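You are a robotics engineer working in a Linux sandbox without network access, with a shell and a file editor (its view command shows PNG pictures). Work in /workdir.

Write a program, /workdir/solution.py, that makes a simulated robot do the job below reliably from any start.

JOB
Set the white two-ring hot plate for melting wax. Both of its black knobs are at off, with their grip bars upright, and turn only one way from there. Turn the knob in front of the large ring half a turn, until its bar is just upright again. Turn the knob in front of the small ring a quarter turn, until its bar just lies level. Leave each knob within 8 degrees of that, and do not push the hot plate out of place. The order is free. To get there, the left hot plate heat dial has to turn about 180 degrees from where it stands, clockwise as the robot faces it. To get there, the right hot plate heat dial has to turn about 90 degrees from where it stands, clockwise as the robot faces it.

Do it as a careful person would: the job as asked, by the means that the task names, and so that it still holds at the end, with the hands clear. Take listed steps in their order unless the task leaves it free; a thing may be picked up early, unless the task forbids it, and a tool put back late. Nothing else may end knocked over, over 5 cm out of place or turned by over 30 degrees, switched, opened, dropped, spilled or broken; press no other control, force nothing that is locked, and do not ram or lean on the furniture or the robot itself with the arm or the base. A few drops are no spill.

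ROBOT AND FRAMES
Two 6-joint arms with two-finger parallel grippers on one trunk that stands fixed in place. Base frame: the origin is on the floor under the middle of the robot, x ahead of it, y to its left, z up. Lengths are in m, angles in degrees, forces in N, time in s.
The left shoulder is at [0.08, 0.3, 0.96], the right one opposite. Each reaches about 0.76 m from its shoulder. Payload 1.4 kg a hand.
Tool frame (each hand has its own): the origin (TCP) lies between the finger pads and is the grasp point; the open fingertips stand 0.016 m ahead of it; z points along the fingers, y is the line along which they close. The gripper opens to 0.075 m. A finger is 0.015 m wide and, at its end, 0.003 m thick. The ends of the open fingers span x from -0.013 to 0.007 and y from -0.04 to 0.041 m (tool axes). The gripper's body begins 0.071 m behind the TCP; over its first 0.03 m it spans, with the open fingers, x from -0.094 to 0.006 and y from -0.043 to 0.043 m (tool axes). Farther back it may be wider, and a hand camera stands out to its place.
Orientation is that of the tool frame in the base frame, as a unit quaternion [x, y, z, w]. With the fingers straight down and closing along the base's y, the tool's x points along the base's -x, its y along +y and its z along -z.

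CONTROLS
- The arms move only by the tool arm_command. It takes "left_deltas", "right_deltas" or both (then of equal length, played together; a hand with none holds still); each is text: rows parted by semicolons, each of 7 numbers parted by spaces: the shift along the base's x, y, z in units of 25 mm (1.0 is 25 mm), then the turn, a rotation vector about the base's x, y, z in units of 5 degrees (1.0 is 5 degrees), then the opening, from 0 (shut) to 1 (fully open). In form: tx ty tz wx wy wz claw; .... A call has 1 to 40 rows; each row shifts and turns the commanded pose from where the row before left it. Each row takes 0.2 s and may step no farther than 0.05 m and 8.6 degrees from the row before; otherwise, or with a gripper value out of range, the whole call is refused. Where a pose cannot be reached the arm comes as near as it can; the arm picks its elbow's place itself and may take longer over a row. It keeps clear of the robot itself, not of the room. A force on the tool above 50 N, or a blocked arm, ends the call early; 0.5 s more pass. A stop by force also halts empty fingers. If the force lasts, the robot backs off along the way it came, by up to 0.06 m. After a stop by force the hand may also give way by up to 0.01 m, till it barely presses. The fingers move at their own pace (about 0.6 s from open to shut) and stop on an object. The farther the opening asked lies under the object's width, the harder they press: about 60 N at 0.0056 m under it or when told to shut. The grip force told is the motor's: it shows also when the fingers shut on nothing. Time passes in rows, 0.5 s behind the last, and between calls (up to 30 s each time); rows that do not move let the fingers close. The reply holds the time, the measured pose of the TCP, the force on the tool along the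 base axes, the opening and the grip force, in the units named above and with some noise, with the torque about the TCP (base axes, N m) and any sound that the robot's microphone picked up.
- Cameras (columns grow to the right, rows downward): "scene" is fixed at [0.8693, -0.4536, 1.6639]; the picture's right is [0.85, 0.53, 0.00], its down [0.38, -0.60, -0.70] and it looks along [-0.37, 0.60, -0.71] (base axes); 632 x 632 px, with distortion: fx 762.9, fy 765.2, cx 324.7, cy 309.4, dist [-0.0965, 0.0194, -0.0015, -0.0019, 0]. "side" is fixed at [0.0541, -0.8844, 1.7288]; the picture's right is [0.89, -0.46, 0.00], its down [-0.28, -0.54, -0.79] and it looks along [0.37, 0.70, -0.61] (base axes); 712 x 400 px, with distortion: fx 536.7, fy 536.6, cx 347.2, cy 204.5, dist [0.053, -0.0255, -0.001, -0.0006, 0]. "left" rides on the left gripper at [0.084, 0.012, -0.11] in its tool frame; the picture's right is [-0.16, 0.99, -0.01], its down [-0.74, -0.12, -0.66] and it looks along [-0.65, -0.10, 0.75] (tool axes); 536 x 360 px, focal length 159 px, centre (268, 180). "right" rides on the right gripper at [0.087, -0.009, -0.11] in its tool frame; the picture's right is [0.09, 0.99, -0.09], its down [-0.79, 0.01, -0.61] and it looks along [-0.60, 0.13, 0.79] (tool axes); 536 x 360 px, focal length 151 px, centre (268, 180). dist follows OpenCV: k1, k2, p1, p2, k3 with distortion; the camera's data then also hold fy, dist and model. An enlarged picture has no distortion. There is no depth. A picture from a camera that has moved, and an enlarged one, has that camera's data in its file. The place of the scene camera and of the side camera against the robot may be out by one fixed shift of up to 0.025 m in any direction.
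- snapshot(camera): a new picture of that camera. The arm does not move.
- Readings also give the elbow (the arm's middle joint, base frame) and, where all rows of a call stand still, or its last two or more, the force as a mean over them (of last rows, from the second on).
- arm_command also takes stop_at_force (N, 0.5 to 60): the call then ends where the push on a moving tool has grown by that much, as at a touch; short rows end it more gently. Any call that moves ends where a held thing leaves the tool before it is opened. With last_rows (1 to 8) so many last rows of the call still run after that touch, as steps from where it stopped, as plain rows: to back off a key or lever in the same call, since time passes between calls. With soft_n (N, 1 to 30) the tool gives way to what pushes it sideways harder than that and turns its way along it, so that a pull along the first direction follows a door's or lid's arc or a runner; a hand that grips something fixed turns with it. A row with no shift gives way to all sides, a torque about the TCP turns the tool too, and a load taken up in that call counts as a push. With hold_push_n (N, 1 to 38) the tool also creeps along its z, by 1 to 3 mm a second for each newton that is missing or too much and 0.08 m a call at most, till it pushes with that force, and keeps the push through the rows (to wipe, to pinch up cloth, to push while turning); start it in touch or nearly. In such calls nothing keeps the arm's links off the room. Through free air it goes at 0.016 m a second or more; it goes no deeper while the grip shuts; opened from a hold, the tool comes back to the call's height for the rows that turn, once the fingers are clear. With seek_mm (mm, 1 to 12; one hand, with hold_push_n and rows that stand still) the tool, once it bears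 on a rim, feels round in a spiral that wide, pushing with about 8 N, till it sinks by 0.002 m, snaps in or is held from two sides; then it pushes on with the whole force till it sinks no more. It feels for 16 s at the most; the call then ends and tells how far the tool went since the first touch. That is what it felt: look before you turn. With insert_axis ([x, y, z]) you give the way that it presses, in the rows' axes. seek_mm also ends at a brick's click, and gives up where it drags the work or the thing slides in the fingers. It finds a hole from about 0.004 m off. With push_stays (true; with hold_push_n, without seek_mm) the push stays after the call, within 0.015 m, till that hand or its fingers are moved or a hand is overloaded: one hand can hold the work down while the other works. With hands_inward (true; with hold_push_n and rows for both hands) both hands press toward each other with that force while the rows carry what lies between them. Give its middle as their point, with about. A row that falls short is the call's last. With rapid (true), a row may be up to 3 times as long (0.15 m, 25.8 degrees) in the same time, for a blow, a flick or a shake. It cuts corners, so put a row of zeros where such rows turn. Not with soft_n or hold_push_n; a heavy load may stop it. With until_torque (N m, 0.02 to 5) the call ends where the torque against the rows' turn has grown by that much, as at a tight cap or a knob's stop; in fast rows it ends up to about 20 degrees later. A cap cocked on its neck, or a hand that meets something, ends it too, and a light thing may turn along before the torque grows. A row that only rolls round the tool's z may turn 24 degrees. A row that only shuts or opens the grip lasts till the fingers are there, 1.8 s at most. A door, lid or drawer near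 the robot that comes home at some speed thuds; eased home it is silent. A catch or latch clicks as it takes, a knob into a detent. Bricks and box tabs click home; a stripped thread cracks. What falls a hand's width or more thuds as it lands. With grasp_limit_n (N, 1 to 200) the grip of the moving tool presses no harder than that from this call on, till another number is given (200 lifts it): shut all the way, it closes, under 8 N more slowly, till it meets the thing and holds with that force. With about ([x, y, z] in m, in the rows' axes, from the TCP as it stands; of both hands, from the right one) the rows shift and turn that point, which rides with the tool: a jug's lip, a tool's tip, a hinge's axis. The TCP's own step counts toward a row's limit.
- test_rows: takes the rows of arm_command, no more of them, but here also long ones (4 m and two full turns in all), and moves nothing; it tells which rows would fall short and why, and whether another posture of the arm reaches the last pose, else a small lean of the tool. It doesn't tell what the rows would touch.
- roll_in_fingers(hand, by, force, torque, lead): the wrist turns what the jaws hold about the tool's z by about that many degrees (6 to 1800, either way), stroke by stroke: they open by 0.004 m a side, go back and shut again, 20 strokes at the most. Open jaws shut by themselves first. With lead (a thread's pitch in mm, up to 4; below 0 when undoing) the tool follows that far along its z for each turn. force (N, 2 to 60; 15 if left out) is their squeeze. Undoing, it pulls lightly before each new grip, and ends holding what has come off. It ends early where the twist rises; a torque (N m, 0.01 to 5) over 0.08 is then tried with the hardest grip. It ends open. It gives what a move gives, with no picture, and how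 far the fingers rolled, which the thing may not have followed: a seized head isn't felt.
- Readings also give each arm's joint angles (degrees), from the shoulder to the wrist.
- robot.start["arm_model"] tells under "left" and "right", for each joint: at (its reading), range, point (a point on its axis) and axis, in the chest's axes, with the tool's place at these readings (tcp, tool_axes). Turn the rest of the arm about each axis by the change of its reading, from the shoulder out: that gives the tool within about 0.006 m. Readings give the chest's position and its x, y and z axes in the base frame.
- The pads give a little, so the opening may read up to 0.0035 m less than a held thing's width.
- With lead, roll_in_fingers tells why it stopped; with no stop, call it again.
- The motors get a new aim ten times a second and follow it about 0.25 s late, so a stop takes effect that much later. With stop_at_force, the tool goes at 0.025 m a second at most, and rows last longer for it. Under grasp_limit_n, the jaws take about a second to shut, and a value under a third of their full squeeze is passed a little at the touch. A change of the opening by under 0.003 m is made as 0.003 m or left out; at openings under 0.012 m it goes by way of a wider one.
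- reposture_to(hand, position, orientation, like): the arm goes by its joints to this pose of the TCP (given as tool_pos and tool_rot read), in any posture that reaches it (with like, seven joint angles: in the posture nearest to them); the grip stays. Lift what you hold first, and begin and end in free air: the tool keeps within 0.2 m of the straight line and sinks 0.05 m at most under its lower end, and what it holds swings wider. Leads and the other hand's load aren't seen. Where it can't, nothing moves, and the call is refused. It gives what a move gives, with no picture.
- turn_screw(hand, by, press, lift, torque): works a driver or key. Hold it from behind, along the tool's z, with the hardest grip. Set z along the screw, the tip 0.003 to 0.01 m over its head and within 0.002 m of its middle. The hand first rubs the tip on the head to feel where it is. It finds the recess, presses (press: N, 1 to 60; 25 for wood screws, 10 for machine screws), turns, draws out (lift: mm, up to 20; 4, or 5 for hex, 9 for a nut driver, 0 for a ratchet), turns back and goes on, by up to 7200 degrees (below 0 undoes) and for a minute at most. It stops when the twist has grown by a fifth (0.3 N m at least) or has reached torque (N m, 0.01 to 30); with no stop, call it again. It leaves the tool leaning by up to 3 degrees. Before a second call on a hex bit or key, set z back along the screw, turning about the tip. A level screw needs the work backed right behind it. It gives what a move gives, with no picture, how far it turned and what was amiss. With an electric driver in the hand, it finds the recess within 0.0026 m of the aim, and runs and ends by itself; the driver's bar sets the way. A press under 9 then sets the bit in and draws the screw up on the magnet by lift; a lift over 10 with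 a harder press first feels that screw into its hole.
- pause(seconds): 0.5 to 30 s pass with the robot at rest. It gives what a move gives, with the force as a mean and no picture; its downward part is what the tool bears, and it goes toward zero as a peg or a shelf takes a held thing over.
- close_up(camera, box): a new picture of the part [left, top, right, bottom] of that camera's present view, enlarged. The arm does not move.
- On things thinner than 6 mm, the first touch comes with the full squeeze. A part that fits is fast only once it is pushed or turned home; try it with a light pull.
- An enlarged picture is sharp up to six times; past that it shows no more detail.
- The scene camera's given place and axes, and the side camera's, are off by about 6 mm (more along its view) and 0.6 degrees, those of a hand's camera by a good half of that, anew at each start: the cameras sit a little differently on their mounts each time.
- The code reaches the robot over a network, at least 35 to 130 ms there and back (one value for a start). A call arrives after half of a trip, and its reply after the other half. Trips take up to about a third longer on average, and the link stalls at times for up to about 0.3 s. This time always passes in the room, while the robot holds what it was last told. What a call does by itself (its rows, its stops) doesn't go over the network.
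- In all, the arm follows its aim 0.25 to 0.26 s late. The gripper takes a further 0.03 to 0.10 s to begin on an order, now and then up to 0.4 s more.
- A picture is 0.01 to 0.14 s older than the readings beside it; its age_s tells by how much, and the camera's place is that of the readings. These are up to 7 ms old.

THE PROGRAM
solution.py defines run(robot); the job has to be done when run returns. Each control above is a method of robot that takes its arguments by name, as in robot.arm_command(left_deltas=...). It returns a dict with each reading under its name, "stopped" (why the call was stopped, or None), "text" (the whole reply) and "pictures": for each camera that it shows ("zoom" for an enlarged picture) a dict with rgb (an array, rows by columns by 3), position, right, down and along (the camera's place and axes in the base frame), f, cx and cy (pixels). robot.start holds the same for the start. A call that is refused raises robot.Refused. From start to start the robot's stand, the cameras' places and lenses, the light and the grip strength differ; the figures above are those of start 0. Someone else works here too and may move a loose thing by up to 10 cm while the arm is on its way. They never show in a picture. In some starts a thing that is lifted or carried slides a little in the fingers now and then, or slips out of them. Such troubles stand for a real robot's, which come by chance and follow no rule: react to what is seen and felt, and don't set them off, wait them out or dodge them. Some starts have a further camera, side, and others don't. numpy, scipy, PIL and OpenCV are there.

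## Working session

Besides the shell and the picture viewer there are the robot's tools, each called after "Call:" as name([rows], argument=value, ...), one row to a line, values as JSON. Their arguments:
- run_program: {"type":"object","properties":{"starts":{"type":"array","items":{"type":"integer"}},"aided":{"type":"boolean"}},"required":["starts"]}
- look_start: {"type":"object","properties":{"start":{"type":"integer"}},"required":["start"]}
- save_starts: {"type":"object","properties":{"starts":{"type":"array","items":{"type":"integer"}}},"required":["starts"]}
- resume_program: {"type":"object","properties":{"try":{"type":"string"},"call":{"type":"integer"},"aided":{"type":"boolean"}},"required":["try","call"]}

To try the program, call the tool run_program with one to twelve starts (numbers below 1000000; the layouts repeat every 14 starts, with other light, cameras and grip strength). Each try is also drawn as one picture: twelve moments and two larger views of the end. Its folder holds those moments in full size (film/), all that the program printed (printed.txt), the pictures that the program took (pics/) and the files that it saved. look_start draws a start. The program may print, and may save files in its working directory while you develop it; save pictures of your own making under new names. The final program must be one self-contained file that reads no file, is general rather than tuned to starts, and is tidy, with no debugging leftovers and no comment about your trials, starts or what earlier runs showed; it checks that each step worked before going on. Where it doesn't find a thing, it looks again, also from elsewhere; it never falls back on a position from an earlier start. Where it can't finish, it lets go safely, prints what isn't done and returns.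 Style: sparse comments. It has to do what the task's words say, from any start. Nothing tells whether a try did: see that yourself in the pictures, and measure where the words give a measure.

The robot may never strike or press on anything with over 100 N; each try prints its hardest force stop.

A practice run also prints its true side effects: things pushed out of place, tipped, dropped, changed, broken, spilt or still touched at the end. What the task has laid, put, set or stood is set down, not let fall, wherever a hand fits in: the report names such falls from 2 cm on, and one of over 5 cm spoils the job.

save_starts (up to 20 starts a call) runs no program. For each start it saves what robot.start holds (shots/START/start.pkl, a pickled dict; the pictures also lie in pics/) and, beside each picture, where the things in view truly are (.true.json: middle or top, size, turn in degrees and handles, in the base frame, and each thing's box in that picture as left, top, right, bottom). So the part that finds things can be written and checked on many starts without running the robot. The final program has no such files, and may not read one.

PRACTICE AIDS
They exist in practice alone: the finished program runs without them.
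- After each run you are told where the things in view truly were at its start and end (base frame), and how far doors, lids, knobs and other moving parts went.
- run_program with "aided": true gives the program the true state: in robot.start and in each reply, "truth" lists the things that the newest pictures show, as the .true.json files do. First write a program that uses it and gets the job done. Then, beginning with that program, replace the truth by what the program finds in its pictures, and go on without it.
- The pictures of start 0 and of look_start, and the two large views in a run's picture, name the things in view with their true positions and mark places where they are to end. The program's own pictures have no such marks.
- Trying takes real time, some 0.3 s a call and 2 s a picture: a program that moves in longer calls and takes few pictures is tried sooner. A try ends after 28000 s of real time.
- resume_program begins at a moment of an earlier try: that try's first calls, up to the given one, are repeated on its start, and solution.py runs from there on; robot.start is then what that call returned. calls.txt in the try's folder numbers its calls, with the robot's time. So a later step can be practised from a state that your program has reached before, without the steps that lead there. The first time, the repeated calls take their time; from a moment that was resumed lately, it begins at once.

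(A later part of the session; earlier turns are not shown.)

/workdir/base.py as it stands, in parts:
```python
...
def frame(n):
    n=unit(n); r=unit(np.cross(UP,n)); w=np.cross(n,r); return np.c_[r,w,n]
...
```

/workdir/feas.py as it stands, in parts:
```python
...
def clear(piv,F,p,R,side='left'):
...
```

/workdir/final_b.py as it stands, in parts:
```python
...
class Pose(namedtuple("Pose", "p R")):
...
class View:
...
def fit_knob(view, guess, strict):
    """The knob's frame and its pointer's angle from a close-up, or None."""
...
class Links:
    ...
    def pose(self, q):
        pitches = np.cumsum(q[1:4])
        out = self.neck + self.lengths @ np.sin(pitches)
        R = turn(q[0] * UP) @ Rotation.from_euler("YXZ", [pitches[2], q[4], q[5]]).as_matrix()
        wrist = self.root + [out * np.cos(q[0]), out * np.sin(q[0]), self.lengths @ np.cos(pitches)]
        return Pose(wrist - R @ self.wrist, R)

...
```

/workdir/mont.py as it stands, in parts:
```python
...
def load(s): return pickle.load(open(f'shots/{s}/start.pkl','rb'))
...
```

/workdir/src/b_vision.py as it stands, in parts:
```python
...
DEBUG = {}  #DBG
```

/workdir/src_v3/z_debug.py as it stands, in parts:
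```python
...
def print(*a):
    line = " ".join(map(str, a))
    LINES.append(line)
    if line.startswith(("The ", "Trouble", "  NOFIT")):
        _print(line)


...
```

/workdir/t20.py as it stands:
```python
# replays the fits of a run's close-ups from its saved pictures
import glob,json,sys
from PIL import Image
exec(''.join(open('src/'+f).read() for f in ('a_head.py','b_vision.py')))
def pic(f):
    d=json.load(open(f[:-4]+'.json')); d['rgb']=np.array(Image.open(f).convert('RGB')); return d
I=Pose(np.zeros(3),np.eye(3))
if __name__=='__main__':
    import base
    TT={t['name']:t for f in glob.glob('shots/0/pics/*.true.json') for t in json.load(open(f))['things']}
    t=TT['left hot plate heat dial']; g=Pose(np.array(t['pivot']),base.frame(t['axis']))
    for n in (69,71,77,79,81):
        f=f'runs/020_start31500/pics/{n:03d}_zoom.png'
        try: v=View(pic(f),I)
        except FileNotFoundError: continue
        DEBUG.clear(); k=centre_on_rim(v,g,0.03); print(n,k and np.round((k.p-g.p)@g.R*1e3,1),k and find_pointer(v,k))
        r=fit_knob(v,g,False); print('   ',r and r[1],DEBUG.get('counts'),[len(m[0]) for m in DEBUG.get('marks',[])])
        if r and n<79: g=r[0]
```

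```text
truly, at the start (base frame, m): left hot plate heat dial middle [0.682, 0.227, 0.945], turned to 210.0 degrees (shut 210.0, open 0.0); right hot plate heat dial middle [0.663, -0.002, 0.945], turned to 210.0 degrees (shut 210.0, open 0.0); kettle switch middle [0.329, -0.603, 0.924], turned to -0.0 degrees (shut 0.0, open 14.0); kettle lid middle [0.429, -0.559, 1.1], turned to -0.0 degrees (shut 0.0, open 82.0); kettle base cord middle [0.5, 0.378, 0.933]; kettle middle [0.427, -0.586, 1.0], turned -95.0 degrees; kettle base plug middle [0.509, 0.43, 1.052], turned -5.0 degrees; kettle base middle [0.49, 0.19, 0.913], turned -95.0 degrees; cockle shell middle [0.59, -0.546, 0.912], turned -79.0 degrees; scallop shell middle [0.604, -0.481, 0.911], turned -91.0 degrees; whelk shell middle [0.587, -0.596, 0.915], turned 60.0 degrees; trivet middle [0.444, -0.059, 0.911], turned -45.0 degrees; top craft drawer unit drawer middle [0.578, 0.135, 0.767], slid to 0.0 (shut 0.0, open 0.475); kitchen scale tare button middle [0.605, -0.289, 0.921], slid to -0.0 (shut 0.0, open 0.002); whelk shell middle [0.665, -0.484, 0.917], turned -55.0 degrees; scallop shell middle [0.66, -0.538, 0.91], turned 148.0 degrees
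truly, at the end (base frame, m): left hot plate heat dial middle [0.682, 0.227, 0.945], turned to 28.8 degrees (shut 210.0, open 0.0); right hot plate heat dial middle [0.663, -0.002, 0.945], turned to 122.0 degrees (shut 210.0, open 0.0); kettle base middle [0.49, 0.19, 0.913], turned -95.0 degrees; kettle switch middle [0.329, -0.603, 0.924], turned to -0.0 degrees (shut 0.0, open 14.0); kettle base plug middle [0.509, 0.43, 1.052], turned -5.0 degrees; kettle lid middle [0.429, -0.559, 1.1], turned to -0.0 degrees (shut 0.0, open 82.0); kettle base cord middle [0.5, 0.378, 0.933]; kettle middle [0.427, -0.586, 1.0], turned -95.0 degrees; trivet middle [0.444, -0.059, 0.911], turned -45.0 degrees; top craft drawer unit drawer middle [0.578, 0.135, 0.767], slid to 0.0 (shut 0.0, open 0.475); cockle shell middle [0.59, -0.546, 0.912], turned -79.0 degrees; scallop shell middle [0.604, -0.481, 0.911], turned -91.0 degrees; whelk shell middle [0.587, -0.596, 0.915], turned 60.0 degrees; kitchen scale tare button middle [0.605, -0.289, 0.921], slid to -0.0 (shut 0.0, open 0.002); hot plate middle [0.813, 0.101, 0.944], turned -95.0 degrees; whelk shell middle [0.665, -0.484, 0.917], turned -55.0 degrees
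truly, parts that move: left hot plate heat dial turns from 210 (shut) to 0 (open) degrees: 210 at the start, 28.8 to 210 on the way, 28.8 at the end; right hot plate heat dial turns from 210 (shut) to 0 (open) degrees: 210 at the start, 122 to 210 on the way, 122 at the end; kettle switch turns from 0 (shut) to 14 (open) degrees: -0 at the start, -0 to -0 on the way, -0 at the end; kettle lid turns from 0 (shut) to 82 (open) degrees: -0 at the start, -0 to -0 on the way, -0 at the end; top craft drawer unit drawer slides from 0 (shut) to 475 (open) mm: 0 at the start, 0 to 0 on the way, 0 at the end; kitchen scale tare button slides from 0 (shut) to 2 (open) mm: -0 at the start, -0 to -0 on the way, -0 at the end; second craft drawer unit drawer slides from 0 (shut) to 475 (open) mm: 0 at the start, 0 to 0 on the way, 0 at the end; desk fan speed dial turns from 0 (shut) to 120 (open) degrees: 0 at the start, 0 to 0 on the way, 0 at the end
The left knob is turned by 181 degrees.
The right knob is turned by 89 degrees.

start 47022: the program ran to its end; ended at 191 s after 115 calls; force stops 0; side effects: none; picture: runs/021_start47022/film.png
truly, at the start (base frame, m): left hot plate heat dial middle [0.699, 0.23, 0.959], turned to 210.0 degrees (shut 210.0, open 0.0); right hot plate heat dial middle [0.679, 0.001, 0.959], turned to 210.0 degrees (shut 210.0, open 0.0); kettle switch middle [0.34, -0.597, 0.937], turned to -0.0 degrees (shut 0.0, open 14.0); kettle middle [0.438, -0.582, 1.013], turned -95.0 degrees; kettle lid middle [0.441, -0.554, 1.114], turned to -0.0 degrees (shut 0.0, open 82.0); kettle base cord middle [0.518, 0.382, 0.946]; kettle base middle [0.507, 0.194, 0.927], turned -95.0 degrees; kettle base plug middle [0.528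, 0.434, 1.065], turned -5.0 degrees; trivet middle [0.455, -0.04, 0.924], turned -152.0 degrees; cockle shell middle [0.601, -0.542, 0.926], turned -79.0 degrees; scallop shell middle [0.615, -0.477, 0.925], turned -91.0 degrees; whelk shell middle [0.597, -0.593, 0.928], turned 59.0 degrees; top craft drawer unit drawer middle [0.594, 0.139, 0.781], slid to 0.0 (shut 0.0, open 0.475); kitchen scale tare button middle [0.606, -0.293, 0.934], slid to -0.0 (shut 0.0, open 0.002); scallop shell middle [0.608, -0.65, 0.925], turned -140.0 degrees
truly, at the end (base frame, m): left hot plate heat dial middle [0.699, 0.23, 0.959], turned to 29.3 degrees (shut 210.0, open 0.0); right hot plate heat dial middle [0.679, 0.001, 0.959], turned to 120.6 degrees (shut 210.0, open 0.0); kettle base middle [0.507, 0.194, 0.927], turned -95.0 degrees; kettle switch middle [0.34, -0.597, 0.937], turned to -0.0 degrees (shut 0.0, open 14.0); kettle base plug middle [0.528, 0.434, 1.065], turned -5.0 degrees; kettle base cord middle [0.518, 0.382, 0.946]; kettle middle [0.438, -0.582, 1.013], turned -95.0 degrees; kettle lid middle [0.441, -0.554, 1.114], turned to -0.0 degrees (shut 0.0, open 82.0); trivet middle [0.455, -0.04, 0.924], turned -152.0 degrees; top craft drawer unit drawer middle [0.594, 0.139, 0.781], slid to 0.0 (shut 0.0, open 0.475); cockle shell middle [0.601, -0.542, 0.926], turned -79.0 degrees; scallop shell middle [0.615, -0.477, 0.925], turned -91.0 degrees; whelk shell middle [0.597, -0.593, 0.928], turned 59.0 degrees; kitchen scale tare button middle [0.606, -0.293, 0.934], slid to -0.0 (shut 0.0, open 0.002); scallop shell middle [0.608, -0.65, 0.925], turned -140.0 degrees; hot plate middle [0.829, 0.103, 0.958], turned -95.0 degrees
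truly, parts that move: left hot plate heat dial turns from 210 (shut) to 0 (open) degrees: 210 at the start, 29.3 to 210 on the way, 29.3 at the end; right hot plate heat dial turns from 210 (shut) to 0 (open) degrees: 210 at the start, 120.6 to 210 on the way, 120.6 at the end; kettle switch turns from 0 (shut) to 14 (open) degrees: -0 at the start, -0 to -0 on the way, -0 at the end; kettle lid turns from 0 (shut) to 82 (open) degrees: -0 at the start, -0 to -0 on the way, -0 at the end; top craft drawer unit drawer slides from 0 (shut) to 475 (open) mm: 0 at the start, 0 to 0 on the way, 0 at the end; kitchen scale tare button slides from 0 (shut) to 2 (open) mm: -0 at the start, -0 to -0 on the way, -0 at the end; second craft drawer unit drawer slides from 0 (shut) to 475 (open) mm: 0 at the start, 0 to 0 on the way, 0 at the end; desk fan speed dial turns from 0 (shut) to 120 (open) degrees: 0 at the start, 0 to 0 on the way, 0 at the end
The left knob is turned by 181 degrees.
The right knob is turned by 90 degrees.

start 47016: the program ran to its end; ended at 196 s after 115 calls; force stops 0; side effects: none; picture: runs/021_start47016/film.png
truly, at the start (base frame, m): left hot plate heat dial middle [0.671, 0.209, 0.956], turned to 210.0 degrees (shut 210.0, open 0.0); right hot plate heat dial middle [0.646, -0.02, 0.956], turned to 210.0 degrees (shut 210.0, open 0.0); kettle switch middle [0.295, -0.611, 0.935], turned to -0.0 degrees (shut 0.0, open 14.0); kettle lid middle [0.397, -0.569, 1.112], turned to -0.0 degrees (shut 0.0, open 82.0); kettle middle [0.394, -0.597, 1.011], turned -96.0 degrees; kettle base cord middle [0.494, 0.365, 0.944]; kettle base plug middle [0.505, 0.416, 1.063], turned -6.0 degrees; kettle base middle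 [0.478, 0.178, 0.925], turned -96.0 degrees; cockle shell middle [0.562, -0.561, 0.924], turned -80.0 degrees; scallop shell middle [0.577, -0.495, 0.923], turned -92.0 degrees; whelk shell middle [0.557, -0.612, 0.926], turned 58.0 degrees; trivet middle [0.436, -0.044, 0.922], turned -75.0 degrees; kitchen scale tare button middle [0.581, -0.304, 0.932], slid to -0.0 (shut 0.0, open 0.002); top craft drawer unit drawer middle [0.565, 0.12, 0.779], slid to 0.0 (shut 0.0, open 0.475); whelk shell middle [0.635, -0.498, 0.929], turned -57.0 degrees; scallop shell middle [0.628, -0.555, 0.922], turned 147.0 degrees
truly, at the end (base frame, m): left hot plate heat dial middle [0.671, 0.209, 0.956], turned to 30.3 degrees (shut 210.0, open 0.0); right hot plate heat dial middle [0.646, -0.02, 0.956], turned to 120.2 degrees (shut 210.0, open 0.0); kettle switch middle [0.295, -0.611, 0.935], turned to -0.0 degrees (shut 0.0, open 14.0); kettle base middle [0.478, 0.178, 0.925], turned -96.0 degrees; kettle lid middle [0.397, -0.569, 1.112], turned to -0.0 degrees (shut 0.0, open 82.0); kettle middle [0.394, -0.597, 1.011], turned -96.0 degrees; kettle base plug middle [0.505, 0.416, 1.063], turned -6.0 degrees; kettle base cord middle [0.494, 0.365, 0.944]; trivet middle [0.436, -0.044, 0.922], turned -75.0 degrees; cockle shell middle [0.562, -0.561, 0.924], turned -80.0 degrees; scallop shell middle [0.577, -0.495, 0.923], turned -92.0 degrees; top craft drawer unit drawer middle [0.565, 0.12, 0.779], slid to 0.0 (shut 0.0, open 0.475); whelk shell middle [0.557, -0.612, 0.926], turned 58.0 degrees; kitchen scale tare button middle [0.581, -0.304, 0.932], slid to -0.0 (shut 0.0, open 0.002); whelk shell middle [0.635, -0.498, 0.929], turned -57.0 degrees; scallop shell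 middle [0.628, -0.555, 0.922], turned 147.0 degrees
truly, parts that move: left hot plate heat dial turns from 210 (shut) to 0 (open) degrees: 210 at the start, 30.3 to 210 on the way, 30.3 at the end; right hot plate heat dial turns from 210 (shut) to 0 (open) degrees: 210 at the start, 120.2 to 210 on the way, 120.2 at the end; kettle switch turns from 0 (shut) to 14 (open) degrees: -0 at the start, -0 to -0 on the way, -0 at the end; kettle lid turns from 0 (shut) to 82 (open) degrees: -0 at the start, -0 to -0 on the way, -0 at the end; kitchen scale tare button slides from 0 (shut) to 2 (open) mm: -0 at the start, -0 to -0 on the way, -0 at the end; top craft drawer unit drawer slides from 0 (shut) to 475 (open) mm: 0 at the start, 0 to 0 on the way, 0 at the end; second craft drawer unit drawer slides from 0 (shut) to 475 (open) mm: 0 at the start, 0 to 0 on the way, 0 at the end
The left knob is turned by 180 degrees.
The right knob is turned by 90 degrees.

start 47021: the program ran to its end; ended at 174 s after 105 calls; force stops 0; side effects: none; picture: runs/021_start47021/film.png
truly, at the start (base frame, m): left hot plate heat dial middle [0.687, 0.247, 0.947], turned to 210.0 degrees (shut 210.0, open 0.0); right hot plate heat dial middle [0.683, 0.017, 0.947], turned to 210.0 degrees (shut 210.0, open 0.0); kettle base cord middle [0.497, 0.386, 0.935]; kettle base middle [0.498, 0.198, 0.915], turned -91.0 degrees; trivet middle [0.503, -0.122, 0.913], turned -140.0 degrees; kettle base plug middle [0.502, 0.438, 1.054], turned -1.0 degrees; top craft drawer unit drawer middle [0.589, 0.149, 0.77], slid to 0.0 (shut 0.0, open 0.475); kitchen scale tare button middle [0.653, -0.265, 0.923], slid to -0.0 (shut 0.0, open 0.002); kettle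 switch middle [0.387, -0.603, 0.926], turned to -0.0 degrees (shut 0.0, open 14.0); kettle middle [0.484, -0.581, 1.002], turned -91.0 degrees; left glassware cupboard door middle [0.383, -0.311, 0.485], turned to 0.0 degrees (shut 0.0, open 94.0); scallop shell middle [0.653, -0.461, 0.914], turned -87.0 degrees; second craft drawer unit drawer middle [0.589, 0.149, 0.618], slid to 0.0 (shut 0.0, open 0.475); kettle lid middle [0.485, -0.553, 1.103], turned to -0.0 degrees (shut 0.0, open 82.0); kitchen scale middle [0.741, -0.212, 0.913], turned -92.0 degrees
truly, at the end (base frame, m): left hot plate heat dial middle [0.687, 0.247, 0.947], turned to 29.7 degrees (shut 210.0, open 0.0); right hot plate heat dial middle [0.683, 0.017, 0.947], turned to 120.9 degrees (shut 210.0, open 0.0); kettle base middle [0.498, 0.198, 0.915], turned -91.0 degrees; kettle base plug middle [0.502, 0.438, 1.054], turned -1.0 degrees; kettle base cord middle [0.497, 0.386, 0.935]; trivet middle [0.503, -0.122, 0.913], turned -140.0 degrees; kitchen scale tare button middle [0.653, -0.265, 0.923], slid to -0.0 (shut 0.0, open 0.002); top craft drawer unit drawer middle [0.589, 0.149, 0.77], slid to 0.0 (shut 0.0, open 0.475); kettle switch middle [0.387, -0.603, 0.926], turned to -0.0 degrees (shut 0.0, open 14.0); kettle middle [0.484, -0.581, 1.002], turned -91.0 degrees; left glassware cupboard door middle [0.383, -0.311, 0.485], turned to 0.0 degrees (shut 0.0, open 94.0); scallop shell middle [0.653, -0.461, 0.914], turned -87.0 degrees; kettle lid middle [0.485, -0.553, 1.103], turned to -0.0 degrees (shut 0.0, open 82.0); hot plate middle [0.826, 0.13, 0.946], turned -91.0 degrees; melting pan middle [0.917, 0.243, 1.046], turned -1.0 degrees; kitchen scale middle [0.741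, -0.212, 0.913], turned -92.0 degrees
truly, parts that move: left hot plate heat dial turns from 210 (shut) to 0 (open) degrees: 210 at the start, 29.7 to 210 on the way, 29.7 at the end; right hot plate heat dial turns from 210 (shut) to 0 (open) degrees: 210 at the start, 120.9 to 210 on the way, 120.9 at the end; top craft drawer unit drawer slides from 0 (shut) to 475 (open) mm: 0 at the start, 0 to 0 on the way, 0 at the end; kitchen scale tare button slides from 0 (shut) to 2 (open) mm: -0 at the start, -0 to -0 on the way, -0 at the end; kettle switch turns from 0 (shut) to 14 (open) degrees: -0 at the start, -0 to -0 on the way, -0 at the end; left glassware cupboard door turns from 0 (shut) to 94 (open) degrees: 0 at the start, 0 to 0 on the way, 0 at the end; second craft drawer unit drawer slides from 0 (shut) to 475 (open) mm: 0 at the start, 0 to 0 on the way, 0 at the end; kettle lid turns from 0 (shut) to 82 (open) degrees: -0 at the start, -0 to -0 on the way, -0 at the end
The left knob is turned by 180 degrees.
The right knob is turned by 89 degrees.

start 47013: the program ran to its end; ended at 164 s after 95 calls; force stops 0; side effects: none; picture: runs/021_start47013/film.png
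truly, at the start (base frame, m): left hot plate heat dial middle [0.649, 0.398, 0.961], turned to 210.0 degrees (shut 210.0, open 0.0); right hot plate heat dial middle [0.667, 0.168, 0.961], turned to 210.0 degrees (shut 210.0, open 0.0); kettle switch middle [0.431, -0.477, 0.94], turned to -0.0 degrees (shut 0.0, open 14.0); kettle base cord middle [0.446, 0.518, 0.949]; kettle base plug middle [0.447, 0.571, 1.068], turned 4.0 degrees; kettle middle [0.525, -0.446, 1.016], turned -86.0 degrees; kettle base middle [0.465, 0.331, 0.929], turned -86.0 degrees; kettle lid middle [0.524, -0.418, 1.116], turned to -0.0 degrees (shut 0.0, open 82.0); kitchen scale tare button middle [0.616, -0.143, 0.937], slid to -0.0 (shut 0.0, open 0.002); scallop shell middle [0.682, -0.32, 0.928], turned -82.0 degrees; cockle shell middle [0.679, -0.381, 0.929], turned -70.0 degrees; whelk shell middle [0.683, -0.428, 0.931], turned 69.0 degrees; left glassware cupboard door middle [0.399, -0.187, 0.499], turned to 0.0 degrees (shut 0.0, open 94.0); trivet middle [0.448, 0.102, 0.927], turned -49.0 degrees; scallop shell middle [0.703, -0.478, 0.927], turned -130.0 degrees; whelk shell middle [0.745, -0.313, 0.933], turned -46.0 degrees
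truly, at the end (base frame, m): left hot plate heat dial middle [0.649, 0.398, 0.961], turned to 30.5 degrees (shut 210.0, open 0.0); right hot plate heat dial middle [0.667, 0.168, 0.961], turned to 120.2 degrees (shut 210.0, open 0.0); trivet middle [0.448, 0.102, 0.927], turned -49.0 degrees; kettle base middle [0.465, 0.331, 0.929], turned -86.0 degrees; kettle switch middle [0.431, -0.477, 0.94], turned to -0.0 degrees (shut 0.0, open 14.0); kettle middle [0.525, -0.446, 1.016], turned -86.0 degrees; kettle base cord middle [0.446, 0.518, 0.949]; kettle lid middle [0.524, -0.418, 1.116], turned to -0.0 degrees (shut 0.0, open 82.0); kettle base plug middle [0.447, 0.571, 1.068], turned 4.0 degrees; top craft drawer unit drawer middle [0.561, 0.291, 0.784], slid to 0.0 (shut 0.0, open 0.475); kitchen scale tare button middle [0.616, -0.143, 0.937], slid to -0.0 (shut 0.0, open 0.002); scallop shell middle [0.682, -0.32, 0.928], turned -82.0 degrees; cockle shell middle [0.679, -0.381, 0.929], turned -70.0 degrees; whelk shell middle [0.683, -0.428, 0.931], turned 69.0 degrees; wax pouring pitcher middle [0.815, 0.159, 1.066], turned -86.0 degrees; hot plate middle [0.799, 0.294, 0.96], turned -86.0 degrees
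truly, parts that move: left hot plate heat dial turns from 210 (shut) to 0 (open) degrees: 210 at the start, 30.5 to 210 on the way, 30.5 at the end; right hot plate heat dial turns from 210 (shut) to 0 (open) degrees: 210 at the start, 120.2 to 210 on the way, 120.2 at the end; kettle switch turns from 0 (shut) to 14 (open) degrees: -0 at the start, -0 to -0 on the way, -0 at the end; kettle lid turns from 0 (shut) to 82 (open) degrees: -0 at the start, -0 to -0 on the way, -0 at the end; kitchen scale tare button slides from 0 (shut) to 2 (open) mm: -0 at the start, -0 to -0 on the way, -0 at the end; left glassware cupboard door turns from 0 (shut) to 94 (open) degrees: 0 at the start, 0 to 0 on the way, 0 at the end; top craft drawer unit drawer slides from 0 (shut) to 475 (open) mm: 0 at the start, 0 to 0 on the way, 0 at the end; second craft drawer unit drawer slides from 0 (shut) to 475 (open) mm: 0 at the start, 0 to 0 on the way, 0 at the end
The left knob is turned by 180 degrees.
The right knob is turned by 90 degrees.
```

```bash
cd /workdir && cat > t23.py <<'E'
from t20 import *
import base
TT={t['name']:t for f in glob.glob('shots/0/pics/*.true.json') for t in json.load(open(f))['things']}
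t=TT['left hot plate heat dial']; g0=g=Pose(np.array(t['pivot']),base.frame(t['axis']))
for f in sorted(glob.glob(f'runs/{sys.argv[1]}/pics/*_zoom.png'))[int(sys.argv[2]):int(sys.argv[3])]:
    v=View(pic(f),I); DEBUG.clear(); r=fit_knob(v,g,False) or fit_knob(v,g0,False)
    print(f[-12:-9],np.round(v.pose.p,3),r and round(r[1],1),[int(c) for c in DEBUG.get('counts',[])])
    if r: g=r[0]
E
python t23.py 021_start47054 28 56
```

```text
083 [0.622 0.258 0.96 ] 116.1 [26, 23, 22, 4]
088 [0.633 0.258 0.987] 137.5 [28, 23, 10, 3]
090 [0.614 0.26  0.96 ] 139.7 [24, 23, 21, 6]
093 [0.617 0.26  0.961] 139.6 [28, 23, 20, 6]
095 [0.622 0.259 0.96 ] 139.4 [27, 23, 22, 6]
100 [0.632 0.255 0.986] 167.0 [29, 23, 10, 3]
102 [0.616 0.263 0.959] 168.5 [26, 23, 22, 6]
105 [0.619 0.261 0.963] 168.1 [25, 23, 22, 6]
107 [0.623 0.26  0.959] 168.5 [27, 23, 22, 6]
112 [0.627 0.26  0.971] 180.3 [25, 23, 11, 4]
114 [0.603 0.26  0.967] 174.4 [26, 23, 21, 6]
124 [0.429 0.01  1.021] None []
126 [0.472 0.215 1.028] 176.4 [36, 23, 31, 8]
128 [0.564 0.236 0.984] 174.9 [41, 23, 23, 8]
131 [0.602 0.249 0.967] 174.9 [35, 23, 21, 8]
133 [0.614 0.261 0.96 ] 174.7 [26, 23, 21, 6]
135 [0.623 0.264 0.993] 174.2 [27, 23, 0, 6]
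137 [0.617 0.26  0.952] 173.6 [23, 23, 2, 5]
140 [0.622 0.259 0.965] 171.8 [25, 23, 22, 6]
142 [0.624 0.259 0.958] 171.9 [24, 23, 19, 4]
146 [0.629 0.26  0.964] 179.2 [24, 23, 16, 4]
149 [0.602 0.26  0.968] 179.4 [28, 23, 22, 8]
158 [0.465 0.212 1.022] 181.3 [29, 23, 31, 8]
160 [0.431 0.005 1.026] None []
165 [ 0.468 -0.046  1.022] None []
167 [ 0.488 -0.01   0.995] None []
170 [ 0.52  -0.015  0.984] None []
171 [ 0.52  -0.015  0.984] None []
```

```bash
cd /workdir && md5sum solution.py final_b.py && wc -l solution.py && python -m py_compile solution.py && echo compiled && grep -nE "open\(|imwrite|imread|pickle|truth|\.save\(" solution.py
```

```text
0d0e24ccbb28d534a743b8ba9b4bf780  solution.py
0d0e24ccbb28d534a743b8ba9b4bf780  final_b.py
716 solution.py
compiled
```

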